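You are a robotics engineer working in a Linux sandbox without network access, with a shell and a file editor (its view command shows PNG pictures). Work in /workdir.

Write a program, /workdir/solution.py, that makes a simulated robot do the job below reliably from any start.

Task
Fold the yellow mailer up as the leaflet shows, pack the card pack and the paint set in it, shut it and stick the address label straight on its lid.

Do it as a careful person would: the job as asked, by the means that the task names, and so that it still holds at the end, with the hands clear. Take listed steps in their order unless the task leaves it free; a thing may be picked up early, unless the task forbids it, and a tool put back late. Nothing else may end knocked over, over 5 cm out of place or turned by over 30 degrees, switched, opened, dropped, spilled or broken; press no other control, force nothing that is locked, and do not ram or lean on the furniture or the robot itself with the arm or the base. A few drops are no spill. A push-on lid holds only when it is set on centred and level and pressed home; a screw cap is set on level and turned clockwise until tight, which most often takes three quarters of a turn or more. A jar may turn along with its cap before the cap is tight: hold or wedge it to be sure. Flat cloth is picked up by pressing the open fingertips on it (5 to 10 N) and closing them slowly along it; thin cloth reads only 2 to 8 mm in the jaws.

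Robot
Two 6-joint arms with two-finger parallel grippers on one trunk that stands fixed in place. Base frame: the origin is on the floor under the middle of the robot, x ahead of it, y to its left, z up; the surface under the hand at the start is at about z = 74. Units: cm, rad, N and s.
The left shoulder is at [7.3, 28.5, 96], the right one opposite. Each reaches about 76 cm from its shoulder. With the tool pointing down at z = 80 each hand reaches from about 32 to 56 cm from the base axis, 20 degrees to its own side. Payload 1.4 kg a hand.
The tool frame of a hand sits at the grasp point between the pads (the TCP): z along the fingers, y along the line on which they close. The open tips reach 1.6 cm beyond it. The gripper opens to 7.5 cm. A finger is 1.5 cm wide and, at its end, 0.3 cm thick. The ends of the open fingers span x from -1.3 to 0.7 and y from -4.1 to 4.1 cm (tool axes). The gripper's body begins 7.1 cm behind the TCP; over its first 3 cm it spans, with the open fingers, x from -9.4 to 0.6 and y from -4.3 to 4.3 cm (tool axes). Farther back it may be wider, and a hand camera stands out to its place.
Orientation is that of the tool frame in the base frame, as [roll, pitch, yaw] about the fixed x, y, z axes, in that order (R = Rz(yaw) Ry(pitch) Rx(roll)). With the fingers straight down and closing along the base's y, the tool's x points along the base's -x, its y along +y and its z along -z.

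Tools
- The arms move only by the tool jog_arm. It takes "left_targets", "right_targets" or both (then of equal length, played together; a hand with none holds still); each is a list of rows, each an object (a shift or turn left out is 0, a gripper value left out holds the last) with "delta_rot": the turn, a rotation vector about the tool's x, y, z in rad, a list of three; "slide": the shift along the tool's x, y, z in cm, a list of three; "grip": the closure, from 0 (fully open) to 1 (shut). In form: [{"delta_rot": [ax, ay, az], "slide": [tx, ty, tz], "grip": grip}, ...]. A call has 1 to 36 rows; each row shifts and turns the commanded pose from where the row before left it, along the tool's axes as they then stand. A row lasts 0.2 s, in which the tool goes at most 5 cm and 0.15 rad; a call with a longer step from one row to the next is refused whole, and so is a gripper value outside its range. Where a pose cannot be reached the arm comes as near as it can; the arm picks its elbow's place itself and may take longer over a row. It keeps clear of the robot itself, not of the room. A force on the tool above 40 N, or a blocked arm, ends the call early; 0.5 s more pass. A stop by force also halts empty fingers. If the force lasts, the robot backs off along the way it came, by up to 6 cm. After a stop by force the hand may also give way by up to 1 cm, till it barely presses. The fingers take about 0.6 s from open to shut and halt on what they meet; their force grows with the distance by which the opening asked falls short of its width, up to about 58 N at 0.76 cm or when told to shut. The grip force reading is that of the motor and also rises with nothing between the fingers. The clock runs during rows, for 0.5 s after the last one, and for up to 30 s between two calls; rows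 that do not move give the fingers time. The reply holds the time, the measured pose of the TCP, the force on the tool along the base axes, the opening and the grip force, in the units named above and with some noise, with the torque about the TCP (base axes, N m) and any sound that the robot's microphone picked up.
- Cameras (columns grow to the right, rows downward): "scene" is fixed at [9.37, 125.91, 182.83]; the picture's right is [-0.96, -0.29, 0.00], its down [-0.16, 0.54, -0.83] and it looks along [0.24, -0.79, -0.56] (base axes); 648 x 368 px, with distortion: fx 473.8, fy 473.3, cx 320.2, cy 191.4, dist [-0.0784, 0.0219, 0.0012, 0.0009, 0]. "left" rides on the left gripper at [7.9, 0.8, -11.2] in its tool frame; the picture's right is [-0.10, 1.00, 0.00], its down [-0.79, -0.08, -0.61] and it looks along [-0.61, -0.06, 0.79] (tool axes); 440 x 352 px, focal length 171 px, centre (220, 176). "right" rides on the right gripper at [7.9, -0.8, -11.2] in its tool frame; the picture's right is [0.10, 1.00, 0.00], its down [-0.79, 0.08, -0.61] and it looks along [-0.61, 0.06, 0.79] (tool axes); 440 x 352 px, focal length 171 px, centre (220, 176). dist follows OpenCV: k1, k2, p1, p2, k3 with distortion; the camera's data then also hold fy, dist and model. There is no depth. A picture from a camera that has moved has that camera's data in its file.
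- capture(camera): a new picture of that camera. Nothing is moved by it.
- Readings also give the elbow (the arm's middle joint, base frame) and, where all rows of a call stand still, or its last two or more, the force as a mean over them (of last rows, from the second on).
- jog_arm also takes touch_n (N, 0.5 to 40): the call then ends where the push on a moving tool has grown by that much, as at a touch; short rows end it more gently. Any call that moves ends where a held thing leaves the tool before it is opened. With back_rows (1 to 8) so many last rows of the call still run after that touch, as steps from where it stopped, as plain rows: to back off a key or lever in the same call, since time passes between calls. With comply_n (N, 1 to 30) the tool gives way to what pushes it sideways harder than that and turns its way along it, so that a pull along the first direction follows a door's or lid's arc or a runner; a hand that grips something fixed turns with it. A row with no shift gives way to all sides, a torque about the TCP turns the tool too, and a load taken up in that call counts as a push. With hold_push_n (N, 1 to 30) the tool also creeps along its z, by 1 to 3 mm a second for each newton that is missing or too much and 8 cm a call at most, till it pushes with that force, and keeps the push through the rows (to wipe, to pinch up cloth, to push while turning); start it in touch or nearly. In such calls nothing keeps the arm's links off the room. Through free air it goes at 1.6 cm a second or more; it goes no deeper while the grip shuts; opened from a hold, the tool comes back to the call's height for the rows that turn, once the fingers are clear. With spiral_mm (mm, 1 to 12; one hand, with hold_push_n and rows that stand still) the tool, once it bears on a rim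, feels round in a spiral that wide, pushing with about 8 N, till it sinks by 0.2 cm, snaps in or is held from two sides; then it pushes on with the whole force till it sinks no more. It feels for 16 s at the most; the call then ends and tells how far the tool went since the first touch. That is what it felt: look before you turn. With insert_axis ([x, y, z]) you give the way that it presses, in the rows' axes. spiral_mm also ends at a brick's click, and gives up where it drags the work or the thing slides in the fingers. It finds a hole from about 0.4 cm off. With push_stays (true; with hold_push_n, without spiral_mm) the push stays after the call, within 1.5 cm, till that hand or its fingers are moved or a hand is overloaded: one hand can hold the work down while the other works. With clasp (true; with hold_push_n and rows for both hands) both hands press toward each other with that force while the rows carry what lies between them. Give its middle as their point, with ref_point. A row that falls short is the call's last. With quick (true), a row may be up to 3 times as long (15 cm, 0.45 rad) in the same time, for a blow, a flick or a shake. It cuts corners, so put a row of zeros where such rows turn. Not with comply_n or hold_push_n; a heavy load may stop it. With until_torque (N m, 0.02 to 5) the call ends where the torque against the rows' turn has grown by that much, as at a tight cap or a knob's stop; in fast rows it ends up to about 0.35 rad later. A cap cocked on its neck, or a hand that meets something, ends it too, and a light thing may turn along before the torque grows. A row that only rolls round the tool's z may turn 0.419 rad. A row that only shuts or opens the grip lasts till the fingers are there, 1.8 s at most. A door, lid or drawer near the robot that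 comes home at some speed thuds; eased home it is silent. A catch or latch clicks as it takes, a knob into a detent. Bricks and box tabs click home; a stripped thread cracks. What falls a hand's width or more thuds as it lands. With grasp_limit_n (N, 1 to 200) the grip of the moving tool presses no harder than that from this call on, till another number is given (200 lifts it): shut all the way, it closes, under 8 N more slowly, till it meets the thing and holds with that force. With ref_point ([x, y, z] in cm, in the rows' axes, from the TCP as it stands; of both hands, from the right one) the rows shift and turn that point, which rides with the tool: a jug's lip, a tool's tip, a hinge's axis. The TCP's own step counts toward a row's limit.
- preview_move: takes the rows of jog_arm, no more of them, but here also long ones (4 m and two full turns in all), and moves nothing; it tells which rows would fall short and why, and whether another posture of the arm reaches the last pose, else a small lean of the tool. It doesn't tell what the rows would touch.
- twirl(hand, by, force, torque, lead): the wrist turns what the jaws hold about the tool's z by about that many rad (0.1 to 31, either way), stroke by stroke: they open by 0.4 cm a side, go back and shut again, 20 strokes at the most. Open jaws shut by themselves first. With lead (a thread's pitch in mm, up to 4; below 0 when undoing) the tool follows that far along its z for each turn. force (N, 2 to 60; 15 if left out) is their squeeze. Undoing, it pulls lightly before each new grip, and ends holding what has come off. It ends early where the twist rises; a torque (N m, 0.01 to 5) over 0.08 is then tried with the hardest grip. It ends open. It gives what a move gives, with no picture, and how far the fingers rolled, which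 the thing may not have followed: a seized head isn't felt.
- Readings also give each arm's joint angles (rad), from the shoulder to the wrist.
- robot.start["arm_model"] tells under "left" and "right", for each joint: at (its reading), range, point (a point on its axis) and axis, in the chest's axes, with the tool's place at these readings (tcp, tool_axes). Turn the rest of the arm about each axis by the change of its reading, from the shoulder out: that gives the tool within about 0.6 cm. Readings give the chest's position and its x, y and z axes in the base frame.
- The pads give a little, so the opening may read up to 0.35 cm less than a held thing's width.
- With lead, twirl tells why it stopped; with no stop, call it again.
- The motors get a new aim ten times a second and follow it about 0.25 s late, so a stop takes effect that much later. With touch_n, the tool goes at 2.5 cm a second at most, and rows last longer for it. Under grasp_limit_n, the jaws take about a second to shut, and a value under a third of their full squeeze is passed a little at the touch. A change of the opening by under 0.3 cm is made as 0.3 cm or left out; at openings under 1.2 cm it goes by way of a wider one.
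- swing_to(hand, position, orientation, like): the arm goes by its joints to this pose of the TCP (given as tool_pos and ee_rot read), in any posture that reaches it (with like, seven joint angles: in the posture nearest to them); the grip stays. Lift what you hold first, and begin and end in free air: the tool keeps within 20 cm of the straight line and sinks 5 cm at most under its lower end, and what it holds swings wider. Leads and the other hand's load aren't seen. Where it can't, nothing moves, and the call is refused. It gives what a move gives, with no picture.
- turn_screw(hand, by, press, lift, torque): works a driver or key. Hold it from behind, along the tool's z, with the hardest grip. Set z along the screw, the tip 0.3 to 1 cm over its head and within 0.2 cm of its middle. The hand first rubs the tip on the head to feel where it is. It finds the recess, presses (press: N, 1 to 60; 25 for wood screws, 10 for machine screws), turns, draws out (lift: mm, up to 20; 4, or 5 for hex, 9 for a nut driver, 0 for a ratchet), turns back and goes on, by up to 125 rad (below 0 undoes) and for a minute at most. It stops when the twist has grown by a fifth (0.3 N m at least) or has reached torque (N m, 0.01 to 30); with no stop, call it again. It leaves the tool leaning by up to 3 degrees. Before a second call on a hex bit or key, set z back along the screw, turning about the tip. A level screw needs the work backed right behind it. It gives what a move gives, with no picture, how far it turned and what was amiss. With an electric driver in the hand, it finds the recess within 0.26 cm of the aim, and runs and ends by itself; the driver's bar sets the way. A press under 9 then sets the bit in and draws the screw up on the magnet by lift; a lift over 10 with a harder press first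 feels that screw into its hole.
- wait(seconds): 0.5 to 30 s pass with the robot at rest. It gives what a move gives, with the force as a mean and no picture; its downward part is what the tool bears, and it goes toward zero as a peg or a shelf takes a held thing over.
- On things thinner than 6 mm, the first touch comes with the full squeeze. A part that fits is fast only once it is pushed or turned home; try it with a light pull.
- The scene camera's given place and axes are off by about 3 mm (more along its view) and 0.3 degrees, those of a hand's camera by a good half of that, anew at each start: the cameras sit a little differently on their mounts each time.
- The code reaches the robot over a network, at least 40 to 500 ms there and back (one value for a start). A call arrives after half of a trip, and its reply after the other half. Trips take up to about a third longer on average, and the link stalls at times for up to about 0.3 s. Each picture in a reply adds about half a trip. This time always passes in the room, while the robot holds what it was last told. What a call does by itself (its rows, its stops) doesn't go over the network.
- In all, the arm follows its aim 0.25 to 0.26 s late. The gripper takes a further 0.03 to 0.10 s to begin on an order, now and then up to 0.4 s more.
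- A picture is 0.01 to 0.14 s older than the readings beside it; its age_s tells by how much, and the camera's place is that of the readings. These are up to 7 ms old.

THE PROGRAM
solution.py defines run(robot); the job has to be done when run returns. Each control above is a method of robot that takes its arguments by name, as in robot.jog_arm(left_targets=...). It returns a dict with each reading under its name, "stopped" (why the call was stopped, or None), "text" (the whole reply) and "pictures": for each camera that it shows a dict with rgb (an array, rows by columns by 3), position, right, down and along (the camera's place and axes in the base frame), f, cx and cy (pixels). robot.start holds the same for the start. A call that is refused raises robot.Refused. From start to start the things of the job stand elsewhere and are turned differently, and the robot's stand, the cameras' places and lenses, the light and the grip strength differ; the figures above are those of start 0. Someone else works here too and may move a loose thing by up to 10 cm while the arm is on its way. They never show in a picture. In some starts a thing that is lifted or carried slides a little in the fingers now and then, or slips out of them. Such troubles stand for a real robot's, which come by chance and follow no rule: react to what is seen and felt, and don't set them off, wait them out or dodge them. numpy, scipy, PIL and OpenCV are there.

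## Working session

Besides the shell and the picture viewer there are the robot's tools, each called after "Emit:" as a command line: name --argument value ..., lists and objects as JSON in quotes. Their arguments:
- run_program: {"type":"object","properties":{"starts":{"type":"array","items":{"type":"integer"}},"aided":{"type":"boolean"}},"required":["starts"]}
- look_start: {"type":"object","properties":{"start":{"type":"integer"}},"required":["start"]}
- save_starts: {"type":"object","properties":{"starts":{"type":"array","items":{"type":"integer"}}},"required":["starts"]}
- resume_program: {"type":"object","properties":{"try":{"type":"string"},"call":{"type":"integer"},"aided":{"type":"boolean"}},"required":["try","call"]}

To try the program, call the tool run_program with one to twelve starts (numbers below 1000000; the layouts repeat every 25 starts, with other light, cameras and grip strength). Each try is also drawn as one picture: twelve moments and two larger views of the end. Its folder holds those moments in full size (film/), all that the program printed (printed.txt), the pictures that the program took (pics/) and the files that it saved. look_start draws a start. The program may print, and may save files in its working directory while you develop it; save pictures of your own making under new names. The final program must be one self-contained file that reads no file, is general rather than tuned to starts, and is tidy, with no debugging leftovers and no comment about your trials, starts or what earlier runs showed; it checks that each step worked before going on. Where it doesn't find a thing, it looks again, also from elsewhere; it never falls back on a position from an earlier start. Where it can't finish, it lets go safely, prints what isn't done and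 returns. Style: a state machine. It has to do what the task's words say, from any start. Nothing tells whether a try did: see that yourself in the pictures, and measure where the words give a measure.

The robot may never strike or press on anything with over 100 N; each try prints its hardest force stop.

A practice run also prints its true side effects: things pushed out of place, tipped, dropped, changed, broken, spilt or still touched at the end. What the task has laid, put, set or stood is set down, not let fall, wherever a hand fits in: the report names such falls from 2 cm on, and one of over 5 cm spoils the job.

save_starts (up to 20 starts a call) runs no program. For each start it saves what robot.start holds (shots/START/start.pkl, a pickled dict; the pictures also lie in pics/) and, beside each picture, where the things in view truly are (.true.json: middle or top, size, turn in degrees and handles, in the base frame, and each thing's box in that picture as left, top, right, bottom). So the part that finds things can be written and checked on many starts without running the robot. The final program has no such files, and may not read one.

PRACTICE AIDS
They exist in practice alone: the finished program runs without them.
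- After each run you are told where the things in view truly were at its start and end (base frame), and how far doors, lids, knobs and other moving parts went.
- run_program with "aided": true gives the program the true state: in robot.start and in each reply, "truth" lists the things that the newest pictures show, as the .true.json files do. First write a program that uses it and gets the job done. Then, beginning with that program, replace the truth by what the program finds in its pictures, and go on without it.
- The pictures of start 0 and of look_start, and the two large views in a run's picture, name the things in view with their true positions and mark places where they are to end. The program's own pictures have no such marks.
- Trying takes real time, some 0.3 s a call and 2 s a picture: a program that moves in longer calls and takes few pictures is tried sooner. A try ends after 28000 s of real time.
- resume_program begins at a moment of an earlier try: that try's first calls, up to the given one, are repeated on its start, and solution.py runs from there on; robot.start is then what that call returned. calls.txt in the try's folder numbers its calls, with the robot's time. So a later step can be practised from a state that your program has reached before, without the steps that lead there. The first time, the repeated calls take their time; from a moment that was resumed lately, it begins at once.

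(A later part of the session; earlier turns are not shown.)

```bash
cd /workdir; cat src/d_fold.py
```

```text
# ---------------------------------------------------------------- working flaps

# A way to do something: the hand, its (pose, opening, mailer) at key moments, its settings, its cost.
Way = namedtuple('Way', 'hand keys settings cost')
WIDTH = {name: ((outline - crease[:2]) @ away[:2]).max() for name, (_, crease, away, outline) in PANELS.items()}
INSET, ROOT, GAPE, FLIPPED = 1.0, 1.5, 4.6, 21
ALONG = {'front': (-4.5, 4.5, -7, 7), 'back ear': (0, 1, -1), 'inner': (0, 2, -2)}    # where to take hold of a flap
SIDE_PARTS = ('outer', 'rim', 'inner', 'front ear', 'back ear')
SPRUNG_BACK = (52, 40, 62)    # outer wall, rim and inner wall after a roll, unless the tabs hold them
HEEL = vec(0.6, 0, -7.2)
LENGTH = {name: np.ptp(outline @ away[1::-1]) for name, (_, _, away, outline) in PANELS.items()}
YIELD = 0.0135    # N m that bend one centimetre of a crease for good


def span(begin, end, step):
    return np.linspace(begin, end, int(abs(end - begin) / step) + 2)


def unfold(mailer, story):
    """The states that a list of changes (flap angles, or 'place') leads through."""
    for change in story:
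        mailer = mailer.but(change)
        yield mailer


def between(a, b, t):
    return Mailer(blend(a.place, b.place, t), {name: a.angles[name] * (1 - t) + b.angles[name] * t for name in NAMES})


def milestones(mailer, story):
    """The states of a story from its start on, with one more between every two."""
    states = [mailer, *unfold(mailer, story)]
    return states + [between(a, b, 0.5) for a, b in zip(states, states[1:])]


def outward(flap):
    """The direction off a flap's outer face, but level where that would lead down."""
    return unit(np.maximum(-flap[:3, 2], (-1, -1, 0)))


def grasp(name, stance, depth):
    """Tool pose in a flap's frame with so much of the flap between the fingers."""
    along, slant, facing = stance
    R = turn(X, -90) @ turn(Y, slant) @ aim(-Z, facing * X)
    return tip_at(R, (along, max(WIDTH[name] - depth, ROOT) + 0.6 * abs(sind(slant)), 0))


class Folder(Looker):
    """The ways of getting hold of a flap and bending it."""

    rests = None

    def choose(self, ways, touching, what, partner=None):
        """The way with the most room for its cost; room beyond 2 cm counts for little.

        The other arm is taken to be parked, unless it is busy or its way is given as `partner`."""
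        def score(room, cost):
            return np.minimum(np.minimum(room, 1.6 + 0.2 * room), 2.8) - cost

        best, best_score = None, -np.inf
        for hand in dict.fromkeys(way.hand for way in ways):
            mine = [way for way in ways if way.hand is hand]
            other = self.other(hand)
            balls = other.balls(None if other.busy else other.parking) if partner is None else partner
            poses = np.array([[key[0] for key in way.keys] for way in mine])
            costs, rooms = np.array([way.cost for way in mine]), hand.room(poses).min(1)
            order = np.argsort(-score(rooms, costs), kind='stable')
            for i in range(0, len(order), 12):
                some = [k for k in order[i:i + 12] if rooms[k] > 0 and score(rooms[k], costs[k]) > best_score]
                if not some:
                    continue
                keys = [key for k in some for key in mine[k].keys]
                gaps = self.clearance(hand, poses[some].reshape(-1, 4, 4), np.array([key[1] for key in keys]),
                                      np.array([key[2].frames for key in keys]), touching, balls)
                for k, room in zip(some, np.minimum(rooms[some], gaps.reshape(len(some), -1).min(1))):
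                    if room > 0 and score(room, costs[k]) > best_score:
                        best, best_score = mine[k], score(room, costs[k])
        if best is None:
            raise NoRoom('no room to ' + what)
        return best._replace(cost=2.8 - best_score)

    def arrive(self, way):
        """Bring a hand to the first pose of a way and look at the mailer from there."""
        other = self.other(way.hand)
        self.expect(not self.astray, 'something has been moved')
        if not other.busy:
            self.park(other)
        self.travel(way.hand, *way.keys[0][:2])
        before = self.mailer.place
        self.look()
        self.bent.update(name for name in NAMES if np.ptp([key[2].angles[name] for key in way.keys]) > 3)
        shift, angle = distance(before, self.mailer.place)
        self.expect(shift < 2 and angle < 0.12, 'the mailer has moved')
        self.expect(not self.astray, 'something has been moved')

    # -- raising a flap from the table

    def astride(self, name, stance, inset, lean, opening):
        """Jaws astride a crease, one fingertip on the card `inset` inside it, leaning inward about that tip."""
        along, slant, facing = stance
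        frame = self.mailer.flap(name, 0)
        R = frame[:3, :3] @ turn(X, lean) @ turn(Y, slant) @ aim(-Z, facing * X)
        return tip_at(R, apply(frame, (along, -inset, CARD / 2 + 0.4 * abs(sind(slant)))), facing * opening / 2)

    def pinning(self, name, stance, inset, lean, opening, force=18):
        return pressing(self.astride(name, stance, inset, lean, opening), opening, -force * Z, stance[2] * opening / 2)

    def plan_flip(self, name):
        ways = []
        for lean in (48, 42, 36, 30):
            raised = self.mailer.but({name: lean})
            for stance in product(ALONG[kind(name)], (0, 12, -12, 25, -25), (1, -1)):
                at = partial(self.astride, name, stance, INSET, opening=OPEN)
                keys = [(shifted(at(0), 5 * Z), OPEN, self.mailer), (at(0), OPEN, self.mailer), (at(lean), OPEN, raised)]
                cost = abs(stance[1]) * LENGTH[name] / 320 + (48 - lean) / 12
                ways += [Way(hand, keys, (stance, lean), cost) for hand in self.hands.values()]
        return self.choose(ways, ['table', name], 'flip a flap')

    def flip(self, name, way, dip):
        """Pin the card with one finger, catch the flap's edge with the other and tip the hand over.

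        The hand begins `dip` degrees the other way, so that the outer finger bears on the table."""
        hand, (stance, lean) = way.hand, way.settings
        rest = self.mailer.angles[name]
        inset = INSET if rest > 8 else min(INSET, (OPEN - WIDTH[name]) / 2 + 0.1)
        at = partial(self.pinning, name, stance, inset)
        reach = WIDTH[name] * cosd(rest) + inset
        asked = reach - 2.4
        self.move(hand, Target(shifted(at(-3, OPEN).pose, 0.7 * Z), OPEN))
        self.settle(hand)
        self.move(hand, at(-3, OPEN, force=0), at(-dip, OPEN), speed=0.7)
        self.play({hand: [at(-dip, reach)._replace(opening=asked)]}, grasp_limit_n=13)
        self.clench(hand)
        caught = hand.opening
        self.play({hand: [at(a, max(caught - a / 35, asked))._replace(opening=asked) for a in span(-1, lean, 3.5)]})
        hand.target = hand.target._replace(opening=hand.opening)
        self.move(hand, at(lean - 12, OPEN, force=4), Target(shifted(at(5, OPEN).pose, 5 * Z)), spin=0.14)
        self.mailer = self.mailer.but({name: max(rest + 8, FLIPPED)})

    def clench(self, hand):
        """Wait until closing jaws stand still."""
        for _ in range(4):
            before = hand.opening
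            self.wait(0.5)
            if abs(hand.opening - before) < 0.06:
                return

    # -- pinching a flap that stands off the table

    def around(self, name, stance, depth, angle):
        """Half-open jaws, set for a flap at `angle`, round its edge as it stands.

        Gives the pose clear of the edge, the pose with the outer finger on it, and how deep it is in the jaws."""
        flap = self.mailer.flap(name, angle)
        edge = apply(self.mailer.flap(name), (0, WIDTH[name], -CARD / 2))
        depth = min(depth, (edge[2] - TABLE - 0.35 - 0.6 * abs(sind(stance[1]))) / max(flap[2, 1], 0.1))
        M = shifted(flap @ grasp(name, stance, depth), edge - apply(flap, (0, WIDTH[name], -GAPE / 2)))
        gap = GAPE / 2 - min((angle - self.mailer.angles[name]) / 30, 1.1)
        return shifted(M, gap * outward(flap)), M, depth

    def plan_pinch(self, name, hands, alongs, stories, depth=2.4, slants=(0, 12, -12, 25, -25)):
        """A stance in which to pinch a flap, and then to lead it through one of the stories."""
        ways = []
        for bend in (0,) if name in self.locked else (0, 18, 35, 47, 57):
            angle = self.mailer.angles[name] + bend
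            plots = [milestones(self.mailer.but({name: angle}), story) for story in stories]
            for stance in product(alongs, slants, (1, -1)):
                M, _, deep = self.around(name, stance, depth, angle)
                hold = grasp(name, stance, deep)
                for rank, states in enumerate(plots):
                    keys = [(back_off(M, deep + 3.5), GAPE, self.mailer), (M, GAPE, self.mailer)]
                    keys += [(state.flap(name) @ hold, CARD, state) for state in states]
                    cost = abs(stance[1]) / 60 + (bend / 50) ** 2 + 0.4 * rank
                    ways += [Way(hand, keys, (stance, depth, angle, stories[rank]), cost) for hand in hands]
        return self.choose(ways, ['table', name], 'pinch a flap')

    def pinch(self, name, way):
        hand, (stance, depth, angle, _) = way.hand, way.settings
        self.arrive(way)
        clear, M, depth = self.around(name, stance, depth, angle)
        self.move(hand, back_off(clear, depth + 2), clear)
        self.settle(hand, 0.2)
        flap, bend = self.mailer.flap(name, angle), max(angle - self.mailer.angles[name], 0)
        near = depth * np.tan(np.radians(bend)) + 0.6
        closed = shifted(M, (near - GAPE) / 2 * flap[:3, 2])
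        self.move(hand, M, Target(closed, near), speed=0.6)
        self.move(hand, Target(shifted(closed, bend / 80 * outward(flap)), 0), grasp_limit_n=12)
        self.rests = dict(self.mailer.angles)
        self.mailer = self.mailer.but({name: angle})
        self.grip(hand, name, grasp(name, stance, depth))

    # -- leading a pinched flap

    def grip(self, hand, name, hold):
        M = self.mailer.flap(name) @ hold
        self.move(hand, Target(M, 0), speed=0.7, grasp_limit_n=45)
        self.clench(hand)
        self.expect(0.12 < hand.opening < 0.8, 'the flap is not between the fingers')
        hand.busy = name, hold

    def bending(self, mailer, name, point, press):
        """Force and moment at a point of a flap that keep its creases bent.

        With `press`, the flap also has to hold the mailer down with that force."""
        screws, moments = [], []
        while name != 'base':
            angle, frame = mailer.angles[name], mailer.flap(name)
            give = 7 + 0.42 * abs(angle)
            self.rests[name] = np.clip(self.rests[name], angle - give, angle + give)
            if name[0] != 'rim':
                screws.append(np.r_[np.cross(frame[:3, 0], point - frame[:3, 3]) / 100, frame[:3, 0]])
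                moments.append(YIELD * LENGTH[name] * (angle - self.rests[name]) / give)
            name = PANELS[name][0]
        down = vec(0, 0, -press, 0, 0, 0)
        scale = vec(0.3, 0.3, 0, 0.04, 0.04, 0.04) if press else np.repeat((1, 0.04), 3)
        return down + scale * np.linalg.lstsq(np.array(screws) * scale, moments - np.array(screws) @ down, rcond=0.05)[0]

    def lead(self, hand, story, press=0):
        """Take the pinched flap through a story."""
        name, hold = hand.busy
        targets = []
        for state in unfold(self.mailer, story):
            shift, angle = distance(self.mailer.flap(name) @ hold, state.flap(name) @ hold)
            for t in span(0, 1, 1 / (max(angle / 0.07, shift / 1.2) + 0.1))[1:]:
                now = between(self.mailer, state, t)
                M = now.flap(name) @ hold
                targets.append(Target(M, 0, self.bending(now, name, M[:3, 3], press)))
            self.mailer = state
        self.move(hand, *targets)

    def relax(self, hand, names, press=0):
        """Ease the creases back to where they will rest, as far as the arm has room."""
        (held, hold), rested = hand.busy, self.mailer.but({name: self.rests[name] for name in names})
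        for share in (1, 0.75, 0.5, 0.25, 0):
            state = between(self.mailer, rested, share)
            if self.leeway(hand, (state.flap(held) @ hold)[None], CARD, state) > 0.3:
                break
        self.lead(hand, [state.angles], press)
        self.mailer = rested

    def let_go(self, hand):
        M, hand.busy = hand.target.pose, None
        self.move(hand, Target(M, 0), Target(M, 3), Target(M, 3))
        self.withdraw(hand, M)

    # -- dragging the mailer

    def crowding(self, places, margin):
        """How badly the mailer would lack a margin from what stands round it, at each of some places."""
        allowance = {'table': 99, 'trunk': 6, 'leaflet': margin - 0.7, 'feeder': -0.2 * margin}
        room = np.min([outside(obstacle, GRID + (TABLE + 0.5) * Z) + allowance.get(name, 0)
                       for name, obstacle in self.obstacles.items()], 0)
        frames, marks = inv(self.mailer.place) @ self.mailer.frames, np.flatnonzero(ON_CREASE < 0)[::4]
        outline = np.r_[apply(frames[OWNER[marks]], MARK[marks, None])[:, 0], np.unique(apply(frames, CORNERS).reshape(-1, 3), axis=0)]
        cells = np.moveaxis(apply(places, outline)[..., :2] - GRID[0, 0, :2], -1, 0)
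        lack = np.maximum(margin - map_coordinates(room, cells, order=1, mode='nearest', prefilter=False), 0) ** 2
        sides = [lack[..., outline[:, 0] * side > 0].max(-1) for side in (1, -1)]
        return sum(sides) + 3 * np.maximum(self.table_edge + 5.5 - places[..., 0, 3], 0) ** 2

    def work_places(self):
        """Places for the mailer that differ from one another, the most promising first."""
        options = np.array(list(product(np.arange(34, 47), np.arange(-14, 15), np.arange(-120, -59, 5))), float)
        places = flat_pose(*options.T)
        costs = np.sum(((options - (39.5, 0, -90)) / (1.5, 5, 9)) ** 2, 1) + 0.4 * self.crowding(places, 3.5) + 9 * self.crowding(places, 0.5)
        for _ in range(16):
            best = costs.argmin()
            yield places[best]
            costs[np.all(np.abs(options - options[best]) < (1.5, 2.5, 7), 1)] = np.inf

    def slide_path(self, goal):
        """Places through which the mailer can slide to a goal."""
        origin, steps = vec(*goal[:2, 3], yaw_of(goal)) - (14, 24, 180), vec(2, 2, 10)
        cells = np.moveaxis(np.indices((17, 25, 37)), 0, -1)
        places = flat_pose(*np.moveaxis(origin + steps * cells, -1, 0))
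        tolls = np.array([self.crowding(layer, 1.5) for layer in places])
        moves = np.linalg.norm(np.moveaxis(np.indices((3, 3, 3)) - 1, 0, -1), axis=-1)
        to_go = np.where(np.all(cells == (7, 12, 18), -1), 0, 1e6)
        for _ in range(45):
            to_go = np.minimum(to_go, grey_erosion(to_go, structure=-moves, mode='nearest') + tolls)
        here = vec(*self.mailer.place[:2, 3], origin[2] + (yaw_of(self.mailer.place) - origin[2]) % 360)
        cell, path = np.clip(np.round((here - origin) / steps), 0, cells[-1, -1, -1]).astype(int), []
        while to_go[tuple(cell)] > 0:
            costs = np.pad(to_go, 1, constant_values=1e7)[tuple(slice(i, i + 3) for i in cell)] + moves + 1e7 * (moves == 0)
            cell = cell + np.unravel_index(costs.argmin(), moves.shape) - 1
            path.append(places[tuple(cell)])
        return path[::-2][::-1] or [goal]

    def plan_drag(self, name, path):
        """A pinch on a flap that takes the mailer along as much of a path as it can."""
        counts = sorted({int(np.ceil(len(path) * share)) for share in (1, 0.7, 0.45, 0.2)}, reverse=True)
        stories = [[{'place': M} for M in path[:n] + path[n - 1:n] * (len(path) - n)] for n in counts]
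        way = self.plan_pinch(name, self.hands.values(), ALONG[kind(name)][:2], stories)
        return way._replace(cost=way.cost + 2 * np.mean([step['place'] is not M for step, M in zip(way.settings[-1], path)]))

    def imagine(self, mailer, plan, *arguments):
        """The way that a planning method would give with the mailer in another state, or None."""
        real, self.mailer = self.mailer, mailer
        try:
            return plan(*arguments)
        except NoRoom:
            return None
        finally:
            self.mailer = real

    # -- holding the mailer down

    def plan_hold(self, hand, beside=None):
        """Jaws on a finished side wall, or else shut fingers on the base, out of the way that the other hand will go."""
        side, partner, states = -hand.side, None, [self.mailer]
        if beside:
            poses, openings, mailers = zip(*beside.keys)
            partner, states = arm_balls(side, np.array(poses), np.array(openings)), states + list(mailers[::-2])
        if ('outer', side) in self.locked:
            touching, opening, force = list(product(SIDE_PARTS, [side])), 3, 5
            holds = [(self.over_wall(side, 0.9, y, 3.7, slant), abs(slant - 48) / 40) for y in (1, -1) for slant in (48, 34, 20)]
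        else:
            touching, opening, force = ['table'], 0.5, 18
            holds = [(tip_at(aim(vec(ahead, inward * side, -1), turn(Z, roll) @ -X), apply(self.mailer.place, (x * side, y, 0.4))),
                      np.hypot(ahead, inward - 0.6) + 0.1 * x)
                     for x, y, ahead, inward, roll in product((3, 5.5), (-1, 2.2), (0, 0.3, 0.6), (0.3, 0.6, 0.9), range(-90, 91, 30))]
        ways = [Way(hand, [(shifted(M, 6 * Z), opening, self.mailer)] + [(M, opening, state) for state in states],
                    (inv(self.mailer.place) @ M, force), cost) for M, cost in holds]
        return self.choose(ways, touching, 'hold the mailer down', partner=partner)

    def steadied(self, hand, plan, *arguments):
        """A way for a hand from a planning method, with the other hand holding the mailer clear of it."""
        holder = self.other(hand)
        if holder.busy:
            with suppress(NoRoom):
                way = plan(*arguments)
                if way.cost < 2.4:
                    return way
            self.lift_off(holder)
        beside = plan(*arguments)
        try:
            way = self.plan_hold(holder, beside)
        except NoRoom:
            way = self.plan_hold(holder)
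        self.arrive(way)
        M = self.mailer.place @ way.settings[0]
        self.move(holder, shifted(M, 5 * Z), shifted(M, 0.7 * Z), M, speed=1.5)
        self.hold(holder, M, way.settings[1])
        return plan(*arguments)

    def hold(self, hand, M, force):
        self.move(hand, pressing(M, 0, -force * Z), loose=True, grasp_limit_n=200)
        hand.busy = True

    def lift_off(self, hand):
        if hand.busy:
            M, hand.busy = hand.target.pose, None
            gape = 3 if hand.opening > 0.5 else 0
            self.move(hand, Target(M, 0), Target(M, gape), Target(M, gape), shifted(M, 7 * Z))

    # -- sweeping a flap round with shut fingers

    def behind(self, mailer, name, stance, spot):
        """Shut fingers that just touch the outer face of a flap, their tips near a spot of it."""
        flap, index, (pointing, lean, roll) = mailer.flap(name), NAMES.index(name), stance
        away = outward(flap)
        R = aim(pointing - lean * away, turn(Z, roll) @ -X)
        upright = abs(flap[2, 0]) < 0.5
        radius = spot[1] - 0.06 * max(90 - mailer.angles[name], 0) * upright
        M, shifts = tip_at(R, apply(flap, (spot[0], radius, 0))), np.arange(0, 8, 0.05)
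        balls = apply(M, HAND_BALLS[:FINGERS, :3]) + shifts[:, None, None] * away
        gaps = panel_gaps(mailer.frames[index], balls, index)[:, 0] - RADII[:FINGERS]
        return shifted(M, shifts[gaps.min(1) < 0].max(initial=0) * away)

    def swept(self, name, angle):
        """The mailer with a flap pushed to an angle; a wall gives a little when its ear is pushed."""
        parent = PANELS[name][0]
        give = np.clip((angle - 90) / 60, 0, 1) * {'base': 0, 'lid': 12 + self.mailer.angles['lid']}.get(parent, 8)
        return self.mailer.but({name: angle, parent: self.mailer.angles[parent] - give})

    def plan_sweep(self, name, hand, angle, spot):
        """An ear jams on the table if its wall is pushed over, so the fingers lean to touch it low down."""
        lean = 0.42 * (kind(name) == 'front ear' and 'front' not in self.locked)
        states = [self.swept(name, a) for a in np.linspace(self.mailer.angles[name] - 14, angle, 5)]
        ways = []
        for ahead, inward, roll in product((0, 0.2, 0.4, 0.6), (0, 0.2, 0.4, 0.6), range(-90, 91, 30)):
            stance = vec(ahead, -inward * hand.side, -1), lean, roll
            keys = [(self.behind(state, name, stance, spot), 0, state) for state in states]
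            stand_off = max(-apply(inv(state.flap(name)) @ M, TIP * Z)[2] for M, _, state in keys[:3])
            ways.append(Way(hand, [(shifted(keys[0][0], 5 * Z), 0, self.mailer)] + keys, (stance, spot, angle),
                            np.hypot(ahead, inward - 0.2) + (3 * max(stand_off - 0.6, 0) if lean else 0.6 * abs(sind(roll)))))
        return self.choose(ways, [name, 'table'], 'sweep a flap round')

    def sweep(self, name, way, stays):
        hand, (stance, spot, angle) = way.hand, way.settings
        self.arrive(way)
        begin = self.mailer.angles[name]
        rest = max(0.58 * angle, begin)

        def at(a, rest):
            state = self.swept(name, a)
            force = YIELD * LENGTH[name] * np.clip((a - rest) / (7 + 0.42 * a), 0, 1) / spot[1] * 100
            return pressing(self.behind(state, name, stance, spot), 0, force * state.flap(name)[:3, 2])

        start = at(begin - 14, begin)
        self.move(hand, shifted(start.pose, 4 * Z), start, *(at(a, begin) for a in span(begin, angle, 12)))
        self.wait(1)
        self.move(hand, *(at(a, rest) for a in span(angle, rest - 12, 18)[1:]), shifted(at(rest - 12, rest).pose, 6 * Z))
        self.mailer = self.mailer.but({name: stays})

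    # -- rolling a side wall over

    def cup(self, side, outer, bent, lean, slack, slant, y):
        """Jaws round a side wall: one fingertip on the inner wall, the other `slack` cm outside the outer wall."""
        rim = np.clip((bent - 135) * 1.3, 0, 90)
        mailer = self.mailer.but({('outer', side): outer, ('rim', side): rim, ('inner', side): bent - rim})
        R = mailer.flap(('outer', side), 0)[:3, :3] @ turn(X, -lean) @ turn(Y, slant * side) @ aim(-Z, side * X)
        touch = apply(mailer.flap(('inner', side)), (-y * side, 3.5, -CARD / 2))
        corner, across = mailer.flap(('rim', side))[:3, 3], side * R[:, 1]
        normal = -mailer.flap(('outer', side))[:3, 2]
        opening = max(across @ (touch - corner), normal @ (corner - touch) / -(normal @ across)) + CARD / 2 + slack
        opening = np.clip(opening, 0.6, OPEN)
        return tip_at(R, touch, side * opening / 2), opening, mailer

    def cup_path(self, side, stance, step):
        (slant, lean), outer = stance, self.mailer.angles['outer', side]
        bent = self.mailer.angles['rim', side] + self.mailer.angles['inner', side]
        stages = np.array([(outer, bent - 22, lean, 1.5, slant, 0.5), (outer + 10, 88, lean, 0.6, slant, 0.5),
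                           (74, 96, lean, 0, slant, 0.5), (89, 100, min(lean, 42), 0, slant, 0.5),
                           (89, 130, 24, 0, max(slant, 40), 1), (89, 150, 8, 0, max(slant, 44), 1.5)])
        keys = [self.cup(side, *(a * (1 - t) + b * t)) for a, b in zip(stages, stages[1:]) for t in np.arange(0, 1, step)]
        return [(back_off(keys[0][0], 5), keys[0][1], self.mailer)] + keys + [self.cup(side, *stages[-1])]

    def over_wall(self, side, opening, y=3.4, z=1.8, slant=48):
        """Jaws deep over a rolled wall, the outer finger on it; at the usual depth the hand's heel is on the rim."""
        R = self.mailer.flap(('outer', side), 0)[:3, :3] @ turn(Y, slant * side) @ aim(-Z, side * X)
        return tip_at(R, apply(self.mailer.place, (side * (9.45 - opening / 2), y, z)))

    def plan_roll(self, hand, side):
        ways = []
        for stance in product((20, 28, 35, 42), (50, 42, 35)):
            keys = self.cup_path(side, stance, 1)
            keys.append((self.over_wall(side, 2.5, z=3.5), 2.5, keys[-1][2]))
            ways.append(Way(hand, keys, stance, abs(stance[0] - 35) / 50 + (50 - stance[1]) / 15))
        return self.choose(ways, ['table', *product(SIDE_PARTS, [side])], 'roll a side wall')

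    def follow(self, hand, keys):
        """Take the fingertips along a path against the card's spring, pushing harder where they lag."""
        self.move(hand, *(Target(*key[:2]) for key in keys[:2]), grasp_limit_n=200)
        self.settle(hand, 0.2)
        force = np.zeros(3)
        for i in range(2, len(keys), 2):
            self.move(hand, *(pressing(M, opening, force) for M, opening, _ in keys[i:i + 2]), loose=True)
            force = np.clip(force + 2 * (apply(hand.target.pose, TIP * Z) - hand.tip()), (-3, -3, -7), (3, 3, 2))

    def roll(self, side, way):
        """Stand the outer wall up, fold the inner wall down over the ears and squeeze it till the rim gives."""
        hand = way.hand
        self.arrive(way)
        self.follow(hand, self.cup_path(side, way.settings, 0.25))
        hand.busy = True
        self.mailer = self.mailer.but(dict(zip(product(SIDE_PARTS, [side]), SPRUNG_BACK)))
        for _ in range(8):
            self.move(hand, *[pressing(self.over_wall(side, 1, 1.5, 3.6), 0, -5 * Z)] * 4, loose=True)
            if hand.opening < 1.05:
                return
        raise Trouble('the side wall does not close')

    def seat(self, hand, side):
        """Bend the rim with the heel of the hand, squeeze the tabs over their slots and press them in."""
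        def heel(opening, force):
            return Target(M, opening, np.r_[-force * Z, np.cross(M[:3, :3] @ HEEL / 100, -force * Z)])

        def press(opening, most):
            self.jaws(hand, opening)
            for _ in range(8):
                if -hand.target.push[2] < most - 2 and self.clicks == clicks:
                    self.play({hand: [heel(opening, min(8 - hand.target.push[2], most))]})
            self.wait(0.5)

        clicks = self.clicks
        self.move(hand, Target(hand.pose, hand.opening), Target(hand.pose, 1.7), loose=True)
        for most, y, aside in ((26, 3.4, 0.3), (29, 3.4, -0.4), (31, 4.3, 0.3), (31, 3.4, -0.8), (32, 4.3, -0.4), (32, 2.6, 0)):
            M = shifted(self.over_wall(side, 1, y), aside * side * self.mailer.place[:3, 0])
            self.move(hand, Target(shifted(M, 1.4 * Z), 3.4), heel(3.4, 2), speed=0.6, loose=True)
            press(3.4, most)
            M = shifted(M, (0.3 - aside) * side * self.mailer.place[:3, 0])
            self.move(hand, heel(3.4, 1), loose=True)
            for opening in (1.02, 0, 1.6):
                if self.clicks == clicks:
                    press(opening, most)
            self.move(hand, heel(1.6, 0), loose=True)
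            if self.clicks > clicks:
                return
        raise Trouble('the tabs do not click')
```

```bash
cd /workdir; cat src/c_watch.py
```

```text
# ---------------------------------------------------------------- keeping the map

Shot = namedtuple('Shot', 'hand q picture')
GOODS = ('card pack', 'paint set')
BOARD, FEEDER, LID_TOP = vec(13, 21, 1.1), vec(12, 14.4, 7.5), 6.3
WORK_AREA = (GRID[..., 0] > 18) & (GRID[..., 0] < 68)


class Looker(Arms):
    """Calibrates the arms and keeps track of the mailer, the goods and the label."""

    def __init__(self, robot):
        super().__init__(robot)
        self.things = {}          # poses of the goods and the label while they lie about
        self.aboard = {}          # their poses in the mailer's frame once they are in it or on it
        self.carried = {}         # for a hand: what it carries, the tool's pose in that thing's frame, and where from
        self.bent = set()         # flaps that have been worked on
        self.locked = set()       # flaps that the tabs hold
        self.astray = set()       # things that are no longer where the map has them
        self.seen, self.doubts = self.mailer, np.zeros(len(NAMES))
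        self.views, self.table_edge = [], 0

    def shoot(self, hand):
        picture = self.robot.capture(camera=hand.name)['pictures'][hand.name]
        return Shot(hand, inverse(hand.side, camera_of(picture) @ inv(hand.mount))[0], picture)

    @staticmethod
    def view(shot):
        hand = shot.hand
        load, doubt = (hand.load, (0.012, 0.35)) if hand.target.push.any() else (0, (0.004, 0.1))
        return View(shot.picture, camera_pose(hand.side, shot.q, hand.errors, hand.mount, load), doubt)

    def scene_view(self):
        picture = self.robot.capture(camera='scene')['pictures']['scene']
        return View(picture, camera_of(picture), (0.01, 1.0))

    def viewpoints(self, hand, points, height, xs, ys):
        """Free tool poses over a stretch of the table, and the share of some points that the camera sees from each."""
        draw = self.random.uniform
        poses = np.array([tip_at(aim(vec(draw(-0.1, 1), draw(-0.9, 0.4) * hand.side, -1), turn(Z, draw(-100, 100)) @ -X),
                                 (draw(*xs), draw(*sorted(ys)), TABLE + height + draw(0, 4))) for _ in range(500)])
        poses = poses[hand.room(poses) > 2]
        self.expect(len(poses), 'nowhere to look from')
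        partner = self.other(hand).balls()
        poses = poses[self.clearance(hand, poses, 0, self.mailer.frames, partner=partner) > 3.5]
        self.expect(len(poses), 'nowhere to look from')
        right, down, ahead = np.moveaxis(apply(np.linalg.inv(poses @ hand.mount), points), -1, 0)
        shown = (np.abs(right) < 1.15 * ahead) & (np.abs(down) < 0.9 * ahead) & ((down < 0) | (np.abs(right) > 0.7 * ahead))
        for row, eye in zip(shown, (poses @ hand.mount)[:, :3, 3]):
            rays = np.linspace(points, eye, 10)[1:].reshape(-1, 3)
            row &= in_sight(self.mailer, eye, points) & np.all((cdist(rays, partner) > RADII + 0.5).all(1).reshape(9, -1), 0)
        return poses, shown.mean(1)

    # -- calibrating on the flat mailer

    def tour(self, hand, count, height, shots):
        """Add pictures of the mailer from postures unlike those of the pictures so far."""
        corners = apply(self.mailer.frames, CORNERS[:, :4]).reshape(-1, 3)
        poses, shares = self.viewpoints(hand, corners, height, (30, 52), (-6 * hand.side, 20 * hand.side))
        poses, weights = poses[shares >= min(0.5, np.median(shares))], vec(1.5, 1.5, 1.5, 1, 1, 0.7)
        for _ in range(count):
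            used = [shot.q * weights for shot in shots if shot.hand is hand]
            self.travel(hand, poses[cdist(inverse(hand.side, poses)[0] * weights, used).min(1).argmax()], 0)
            shots.append(self.shoot(hand))
        self.park(hand)

    def fit_arms(self, shots, passes):
        """Calibrate both arms. Gives the share of the pictures that agree with the result."""
        for rough in passes:
            sightings = [sighting(shot.hand.side, shot.q, shot.hand.mount, self.view(shot), self.mailer, rough) for shot in shots]
            sightings = [s for s in sightings if s]
            self.expect(len(sightings) > 0.6 * len(shots), 'the mailer does not lie where it did')
            place, errors, misfits = fit_errors(sightings, self.mailer.place, {side: hand.errors for side, hand in self.hands.items()})
            self.mailer = self.seen = Mailer(place)
            for side, hand in self.hands.items():
                hand.errors = errors[side]
                hand.target = hand.target._replace(pose=true_pose(side, hand.wanted_q, hand.errors))
        self.views = [self.view(shot) for shot in shots]
        return np.sum(misfits < 3) / len(shots)

    # -- the mailer

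    def spreads(self):
        """How far each flap may be from where it is expected; one that is locked or was never bent stays so."""
        def spread(name, doubt):
            if name in self.locked:
                return 1
            if kind(name) in ('base', 'rim'):
                return 0.1
            if ('back' if name == 'lid' else name) not in self.bent:
                return 1
            return max(8 if abs(self.mailer.angles[name] - self.seen.angles[name]) > 3 else 5, min(doubt, 20))

        return np.array([spread(*pair) for pair in zip(NAMES, self.doubts)])

    def glance(self, hand):
        """A view from a hand that takes no notice of the goods or the label."""
        view = self.view(self.shoot(hand))
        poses = [*self.things.items(), *((name, self.mailer.place @ M) for name, M in self.aboard.items()),
                 *((name, hand.pose @ inv(grip)) for hand, (name, grip, _) in self.carried.items())]
        shapes = [apply(M, solid(SIZES[name] + vec(0.8, 0.8, 0.3))) for name, M in poses
                  if name != 'label' or M[2, 3] < TABLE + LID_TOP + 0.5]
        view.ignore(np.reshape(shapes, (-1, 8, 3)))
        return view

    def interpret(self, guess, former, spreads):
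        """Update the mailer from the last pictures, seeking round about if it does not fit them."""
        mailer, doubts = track(self.views, guess, former, spreads)
        fit = agreement(self.views, mailer)
        if fit < 0.15:
            spots = guess.place[:2, 3] + list(product((-7, 0, 7), repeat=2))
            moved = search(self.views, guess, spots, yaw_of(guess.place) + vec(-30, -15, 0, 15, 30))
            again = track(self.views, moved, former, spreads)
            if agreement(self.views, again[0]) > max(fit + 0.1, 0.1):
                (mailer, doubts), fit = again, 0.1
        self.expect(fit > -0.22, 'the mailer does not look as it should')
        self.mailer, self.seen, self.doubts = mailer, mailer, doubts

    def look(self, thorough=False):
        """Update the map from both hands' cameras; if `thorough`, look again while a flap's angle is in doubt."""
        beliefs = self.mailer, self.seen, self.spreads()
        self.views = [self.glance(hand) for hand in self.hands.values()]
        self.interpret(*beliefs)
        for name, M in self.things.items():
            share = presence(self.views, name, self.mailer, M)
            if share is not None and share < 0.12:
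                self.astray.add(name)
        for _ in range(2 * thorough):
            if self.doubts.max() < 9:
                return
            name = NAMES[self.doubts.argmax()]
            index = NAMES.index(name)
            points = np.vstack([apply(self.mailer.but({name: state.angles[name]}).frames[index], MARK[OWNER == index][::5])
                                for state in (self.mailer, *beliefs[:2])])
            self.views.append(self.peek(points, [hand for hand in self.hands.values() if not hand.busy], 9))
            self.interpret(*beliefs)

    def peek(self, points, hands, height):
        """Go with one of some hands to where its camera sees most of some points."""
        (x, y, _), options = points.mean(0), []
        for hand in hands:
            with suppress(Trouble):
                poses, shares = self.viewpoints(hand, points, height, (min(x, 48) - 9, x + 12), (y - 16, y + 16))
                far = np.linalg.norm((poses @ hand.mount)[:, :3, 3] - points.mean(0), axis=1)
                merits = shares - np.abs(far - 20) / 60 - 0.3 * poses[:, 2, 2] - np.linalg.norm(poses[:, :3, 3] - hand.pose[:3, 3], axis=1) / 200
                options.append((merits.max(), hand, poses[merits.argmax()]))
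        self.expect(options, 'nowhere to look from')
        _, hand, M = max(options, key=lambda option: option[0])
        self.travel(hand, M, 0)
        return self.glance(hand)

    # -- the goods and the label

    def levels(self, name, point):
        """Heights of what a thing might lie on at a point, the likeliest first."""
        if np.all(np.abs(apply(inv(self.mailer.place), point)[:2]) < (9.3, 5.9)):
            return [TABLE + (LID_TOP if name == 'label' else CARD)]
        return [TABLE + FEEDER[2]] if name == 'label' else [TABLE + BOARD[2], TABLE]

    def notice(self, name, expected=None):
        """A thing's pose in the last pictures, and whether that is certain. Half a view confirms an expected pose."""
        z = self.levels(name, vec(0, 0, 0) if expected is None else expected[:3, 3])[0]
        share, M = spot(self.views, name, self.mailer, z, WORK_AREA)
        if share < 0.25:
            return None, False
        levels = self.levels(name, M[:3, 3])
        near = np.linalg.norm(GRID[..., :2] - M[:2, 3], axis=-1) < 8
        found = [(share, M) if level == z else spot(self.views, name, self.mailer, level, near) for level in levels]
        share, M = found[np.argmax([share - 0.06 * rank for rank, (share, _) in enumerate(found)])]
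        if M is None:
            return None, False
        if abs(wrap(yaw_of(M) - (-90 if expected is None else yaw_of(expected)))) > 90:
            M = M @ pose(turn(Z, 180))
        return M, share > 0.62 or share > 0.4 and expected is not None and np.all(np.less(distance(M, expected), (1.5, 0.15)))

    def seek(self, name, expected=None):
        """Find a thing and put it on the map, looking from other viewpoints if need be."""
        for attempt in range(7):
            M, certain = self.notice(name, expected)
            if certain:
                return self.note(name, M)
            guess = expected if attempt in (0, 3) else M if attempt % 3 else None
            if guess is None:
                guess = M if M is not None and attempt == 0 else flat_pose(*self.random.uniform((28, -45), (52, 45)), 0)
            hand = self.hands[1 if guess[1, 3] > 0 else -1]
            self.park(self.other(hand))
            points = apply(guess, solid(vec(14, 14, 0))[::2])
            self.views = self.views[-1:] + [self.peek(np.r_[points, apply(guess, solid(SIZES[name])[1::2])], [hand], 13)]
        raise Trouble('the %s is not to be seen' % name)

    def confirm(self, name):
        """See that a thing lies where the map has it, and find it if it does not."""
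        share = presence(self.views, name, self.mailer, self.things[name])
        if share is None or share < 0.55:
            self.seek(name, self.things[name])

    def note(self, name, M):
        """Put a thing on the map, with the feeder or the board that it lies on."""
        self.things[name] = M
        self.astray.discard(name)
        if name != 'label':
            self.obstacles[name] = block(M, SIZES[name])
        elif M[2, 3] > TABLE + FEEDER[2] - 0.1:
            self.obstacles['feeder'] = block(M @ pose(None, (0, 2.6, -FEEDER[2])), FEEDER)
        if all(item in self.things for item in GOODS):
            first, second = (self.things[item][:3, 3] for item in GOODS)
            x, y, z = second - first
            if abs(np.hypot(x, y) - 10) < 1.5 and abs(z) < 0.5 or 'board' not in self.obstacles:
                self.obstacles['board'] = block(flat_pose(*(first + second)[:2] / 2, np.degrees(np.arctan2(-x, y))), BOARD)

    def survey(self):
        """Map the table's free stretch, the feeder, the goods and the board that they lie on."""
        views = self.views
        for name in SIZES:
            self.views = views
            self.seek(name, self.things.get(name))
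        self.table_edge, far = free_table(views)
        self.obstacles['leaflet'] = block(flat_pose(far + 11, 0, 0), (22, 200, 30))
        self.obstacles.pop('unseen', None)
```

```bash
cd /workdir; cat src/e_pack.py src/f_label.py
```

```text
# ---------------------------------------------------------------- packing and shutting

BERTHS = {'card pack': 3.0, 'paint set': -3.5}


class Packer(Folder):
    """Lays the goods in the box and shuts its lid."""

    def berth(self, name):
        return self.mailer.place @ pose(turn(Z, 90), (BERTHS[name], 0.9, CARD))

    def plan_pack(self, name):
        """A grip across an item. The hand has to slant to fit in front of the upright lid.

        Near the robot it picks with less slant and the item pivots as it lands; far off it leans outward."""
        ways, width = [], SIZES[name][1]

        def across(slant, lean):
            R = turn(X, lean) @ aim(vec(sind(slant), 0, -cosd(slant)), -X)
            return tip_at(R, (-0.2, 0, 0.25 + 0.7 * sind(slant) + 2.2 * abs(sind(lean))))

        for slant, lean, end in product((34, 29, 39, 20, 10, 2), (0, 6, -6, 12, -12), (0, 180)):
            grip, hold = pose(turn(Z, end)) @ across(slant, lean), across(max(slant, 29), lean)
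            here, there = self.things[name] @ grip, self.berth(name) @ hold
            keys = [(shifted(back_off(here, 4), 2 * Z), OPEN), (here, OPEN), (shifted(there, 9 * Z), width), (there, width)]
            ways += [Way(hand, [key + (self.mailer,) for key in keys], (grip, hold), abs(slant - 34) / 20 + abs(lean) / 9)
                     for hand in self.hands.values()]
        return self.choose(ways, ['table', 'board', *GOODS], 'take the ' + name)

    def approach(self, name, way):
        """Bring a hand to a thing and find that thing again from there."""
        self.arrive(way)
        M, certain = self.notice(name, self.things[name])
        self.expect(certain and distance(M, self.things[name])[0] < 2, 'the %s is not where it was' % name)
        self.note(name, M)

    def take_up(self, name, hand, grip, balls):
        """Note that a hand carries a thing; `balls` cover it in its own frame."""
        self.carried[hand] = name, grip, self.things.pop(name) @ grip
        self.obstacles.pop(name, None)
        hand.cargo = np.c_[apply(inv(grip), balls), np.full(len(balls), 2)]

    def hand_over(self, hand, M=None):
        """Note that a hand carries nothing any more, and what it had lies below it."""
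        name, grip, _ = self.carried.pop(hand)
        hand.cargo, M = np.zeros((0, 4)), hand.pose @ inv(grip) if M is None else M
        self.things[name] = flat_pose(*M[:2, 3], yaw_of(M), self.levels(name, M[:3, 3])[0])

    def pick(self, name, way):
        hand, (grip, _), width = way.hand, way.settings, SIZES[name][1]
        self.approach(name, way)
        M = self.things[name] @ grip
        self.move(hand, shifted(M, 2.5 * Z))
        self.settle(hand)
        self.move(hand, M, speed=0.8)
        self.jaws(hand, 0, grasp_limit_n=30)
        self.clench(hand)
        self.expect(abs(hand.opening - width) < 0.6, 'the %s is not between the fingers' % name)
        self.take_up(name, hand, grip, list(product((-3, 0, 3), (-width / 4, width / 4), [0.9])))
        self.move(hand, shifted(M, 3.5 * Z))

    def set_down(self, hand, M, hold):
        self.move(hand, shifted(M, 2.5 * Z), speed=1.2)
        self.settle(hand, 0.2)
        self.move(hand, shifted(M, -0.2 * Z), pressing(M, 0, -4 * Z), speed=0.7)
        width = hand.opening
        self.hand_over(hand, M @ inv(hold))
        self.jaws(hand, width + 0.9)
        self.move(hand, Target(M, width + 0.9), back_off(M, 2.5), shifted(back_off(M, 7), 4 * Z))

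    def stow(self, name, hand, hold):
        """Set the item in the jaws down in its berth; `hold` is the tool's pose in the item's frame."""
        ahead = self.mailer.place[:3, 1]
        self.travel(hand, shifted(self.berth(name) @ hold, 9 * Z - 4 * ahead))
        self.look()
        M = self.berth(name) @ hold
        above = shifted(M, 8 * Z - 0.8 * ahead)
        (self.move if distance(above, hand.pose)[0] < 5 else self.travel)(hand, above)
        self.set_down(hand, M, hold)

    def plan_tuck(self):
        return self.plan_pinch('tuck', list(self.hands.values()), (0, 2.5, -2.5),
                               [[{'lid': -6, 'tuck': angle}] for angle in (94, 86, 78)], slants=(0, 15, -15))

    def crease_tuck(self, way):
        """Lead the tuck flap forward, then open the jaws and take it on with the upper fingertip."""
        hand = way.hand
        self.pinch('tuck', way)
        self.lead(hand, way.settings[-1], press=5)
        M, flap, begin = hand.target.pose, self.mailer.flap('tuck'), self.mailer.angles['tuck']
        spot, upper = apply(inv(flap) @ M, TIP * Z) - CARD / 2 * Z, -np.sign(M[:3, 1] @ flap[:3, 2])
        hand.busy = None

        def at(angle, share, force):
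            state = self.mailer.but({'tuck': angle})
            touch = apply(state.flap('tuck'), spot)
            R = turn(self.mailer.place[:3, 0], -25 * share) @ M[:3, :3]
            opening = 1 + 2.6 * share
            push = force * unit(apply(state.flap('lid'), (spot[0], 0, 0)) - touch)
            return pressing(tip_at(R, touch, upper * opening / 2), opening, push, upper * opening / 2)

        self.move(hand, *(at(begin + (125 - begin) * t, t, 7) for t in np.linspace(0, 1, 9)), loose=True)
        self.move(hand, at(95, 1, 4), at(65, 1, 0), at(50, 1, 0), back_off(at(50, 1, 0).pose, 5), loose=True)
        self.mailer = self.mailer.but({'lid': 0, 'tuck': 62})

    def corner(self, facing, lid, tuck, pitch, slack):
        """Jaws round the lid's edge: one fingertip on the tuck flap, the other `slack` cm off the lid."""
        mailer = self.mailer.but({'lid': lid, 'tuck': tuck})
        R = mailer.place[:3, :3] @ turn(X, pitch) @ aim(-Z, facing * X)
        touch, crease = apply(mailer.flap('tuck'), (0, 3.8, -CARD / 2)), mailer.flap('tuck')[:3, 3]
        across, normal = -facing * R[:, 1], -mailer.flap('lid')[:3, 2]
        opening = max(across @ (crease - touch), normal @ (crease - touch) / (normal @ across)) + CARD / 2 + slack
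        return tip_at(R, touch, facing * opening / 2), opening, mailer

    def shut_path(self, stance, step):
        (facing, pitch), lid, tuck = stance, self.mailer.angles['lid'], self.mailer.angles['tuck']
        stages = np.array([(lid, tuck - 15, pitch, 2.2), (lid + 2, max(tuck, 90), pitch, 1.8),
                           (max(lid + 2, 10), 122, pitch - 6, 1.2), (max(lid + 2, 26), 150, pitch - 10, 0.2),
                           (50, 150, 32, 0), (72, 146, 50, 0)])
        keys = [self.corner(facing, *(a * (1 - t) + b * t)) for a, b in zip(stages, stages[1:]) for t in np.arange(0, 1, step)]
        return [(back_off(keys[0][0], 3), keys[0][1], self.mailer)] + keys + [self.corner(facing, *stages[-1])]

    def plan_shut(self):
        ways = [Way(hand, self.shut_path(stance, 1), stance, stance[1] / 20)
                for hand in self.hands.values() for stance in product((1, -1), (15, 22, 29, 36))]
        return self.choose(ways, ['lid', 'tuck', 'front'], 'shut the lid')

    def shut(self, way):
        """Bring the lid down with the tuck flap held in, let the flap spring out in the box and press the lid home."""
        hand, facing = way.hand, way.settings[0]
        self.arrive(way)
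        keys = self.shut_path(way.settings, 0.25)
        self.follow(hand, keys)
        M, opening, state = keys[-1]
        spot = apply(inv(state.flap('lid')) @ M, (0, -facing * opening / 2, TIP))

        def on_lid(lid, force):
            R = self.mailer.place[:3, :3] @ aim(-Z, facing * X)
            touch = apply(self.mailer.flap('lid', lid), spot)
            return pressing(tip_at(R, touch, -facing * 3), 6, -force * Z, -facing * 3)

        self.move(hand, on_lid(72, 3), speed=0.5, spin=0.06, loose=True)
        for lid, force in ((80, 5), (90, 8), (90, 15)):
            self.move(hand, on_lid(lid, force), speed=0.7)
        self.wait(1)
        self.move(hand, on_lid(90, 0), shifted(on_lid(90, 0).pose, 8 * Z))
        self.mailer = self.mailer.but({'lid': 90, 'tuck': 90})


# ---------------------------------------------------------------- the label

STRIP = SIZES['label'][1] / 3


def sloping(deg):
    return vec(0, cosd(deg), -sind(deg))


class Labeller(Packer):
    """Peels the label off its feeder and sticks it on the lid."""

    label_way = None

    def label_spot(self):
        return self.mailer.place @ pose(None, (0, 0, LID_TOP))

    def on_label(self, stance, laid):
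        """Tool pose in the frame of a label that is held by its near end and `laid` (0 to 1) from its far end on."""
        pitch, slant, facing = stance
        hang = pitch + 7
        bend = 1.5 * STRIP * Y - STRIP * (sloping(hang * (1 - laid) ** 2) + sloping(hang * (1 - laid ** 2)))
        R = aim(sloping(pitch), facing * X) @ turn(Y, slant)
        return tip_at(R, bend - (1.8 * cosd(pitch) + 0.5 * abs(sind(slant))) * sloping(pitch) + 0.3 * R[:, 0])

    def plan_peel(self):
        """A pinch on the label's free end, as flat as the arm can make it both at the feeder and at the box."""
        ways = []
        for hand, stance in product(self.hands.values(), product((38, 46, 54, 62), (0, 20, -20, 35, -35), (1, -1))):
            here, spot = self.things['label'] @ self.on_label(stance, 1), self.label_spot()
            keys = [(back_off(here, 5), 6.5), (here, 6.5), (shifted(here, 9 * Z), 0),
                    (shifted(spot @ self.on_label(stance, 0), 3 * Z), 0), (spot @ self.on_label(stance, 1), 2.5),
                    (spot @ shifted(self.on_label(stance, 1), (0, -4, 0.3)), 2.5)]
            ways.append(Way(hand, [key + (self.mailer,) for key in keys], stance, stance[0] / 40 + abs(stance[1]) / 40))
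        return self.choose(ways, ['feeder', 'lid', 'tuck', 'front'], 'take the label')

    def peel(self, way):
        hand, stance = way.hand, way.settings
        self.approach('label', way)
        label = self.things['label']
        M = label @ self.on_label(stance, 1)
        self.move(hand, back_off(M, 2))
        self.settle(hand)
        self.move(hand, M, speed=0.7)
        self.jaws(hand, 0, grasp_limit_n=30)
        self.clench(hand)
        self.move(hand, *(label @ self.on_label(stance, t) for t in (0.8, 0.6, 0.3, 0)), speed=0.6)
        self.move(hand, shifted(hand.target.pose, 4 * Z))
        self.take_up('label', hand, self.on_label(stance, 0), [(-2, 3.4, 1), (2, 3.4, 1)])
        self.label_way = way

    def lay(self):
        """Touch the label's far end on the lid and roll the rest down.

        The lower finger sticks to the glue, so the other hand pins the label while that finger is drawn out."""
        hand, stance = self.label_way.hand, self.label_way.settings
        helper = self.other(hand)
        self.park(helper)
        self.travel(hand, shifted(self.label_spot() @ self.on_label(stance, 0), 3 * Z))
        self.look()
        path = [self.label_spot() @ self.on_label(stance, t) for t in np.linspace(0, 1, 5)]
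        self.move(hand, shifted(path[0], Z))
        self.settle(hand)
        self.move(hand, *path, speed=0.4)
        self.hand_over(hand, self.label_spot())
        with suppress(Trouble):
            (above, *_), (M, *_) = self.plan_pin(helper).keys
            self.travel(helper, above, 0)
            self.move(helper, shifted(M, 0.7 * Z), M, speed=1.5)
            self.hold(helper, M, 16)
        M, back = shifted(path[-1], 0.3 * Z), -4 * self.mailer.place[:3, 1]
        self.move(hand, Target(M, 2.2), speed=0.5, loose=True)
        self.move(hand, shifted(M, back), shifted(M, back + 4 * Z), speed=0.6, loose=True)
        self.lift_off(helper)

    def plan_pin(self, hand):
        """Shut fingers on the label's far half, clear of the hand at its near end."""
        ways = []
        for x, y, inward, ahead, roll in product((0, 2), (3, 1), (0.2, 0.5, 0.8), (-0.3, 0, 0.3), range(-90, 91, 30)):
            R = aim(vec(inward * hand.side, ahead, -1), turn(Z, roll) @ -Y)
            M = self.label_spot() @ tip_at(R, (-x * hand.side, y, 0.1))
            keys = [(shifted(M, 5 * Z), 0, self.mailer), (M, 0, self.mailer)]
            ways.append(Way(hand, keys, R, np.hypot(ahead, inward - 0.3) + 0.1 * (x - y + 3)))
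        return self.choose(ways, ['lid', 'tuck', 'front', 'back'], 'pin the label', self.other(hand).balls())

    def plan_rub(self):
        ways = []
        for hand, ahead, inward, facing in product(self.hands.values(), (0, 0.2), (0, 0.2, 0.4), (1, -1)):
            R = aim(vec(0, ahead, -1), -Y) if facing > 0 else aim(vec(inward * hand.side, ahead, -1), hand.side * X)
            keys = [(self.label_spot() @ tip_at(R, (0, y, z)), 4.4, self.mailer) for y, z in ((3, 4), (3, 0), (-3, 0))]
            ways.append(Way(hand, keys, R, ahead + inward + (facing < 0)))
        return self.choose(ways, ['lid', 'tuck', 'front', 'back'], 'press the label on')

    def rub(self, way):
        """Press the label on all over with the fingertips."""
        hand = way.hand
        self.arrive(way)
        for opening, y in product((0.8, 4.4), (3.4, 1.1, -1.1, -3.4)):
            M = self.label_spot() @ tip_at(way.settings, (0, y, 0))
            self.move(hand, Target(shifted(M, 1.2 * Z), opening), M, *[pressing(M, opening, -10 * Z)] * 3, M,
                      shifted(M, 1.2 * Z), speed=1.2)
        self.move(hand, shifted(M, 7 * Z))
```

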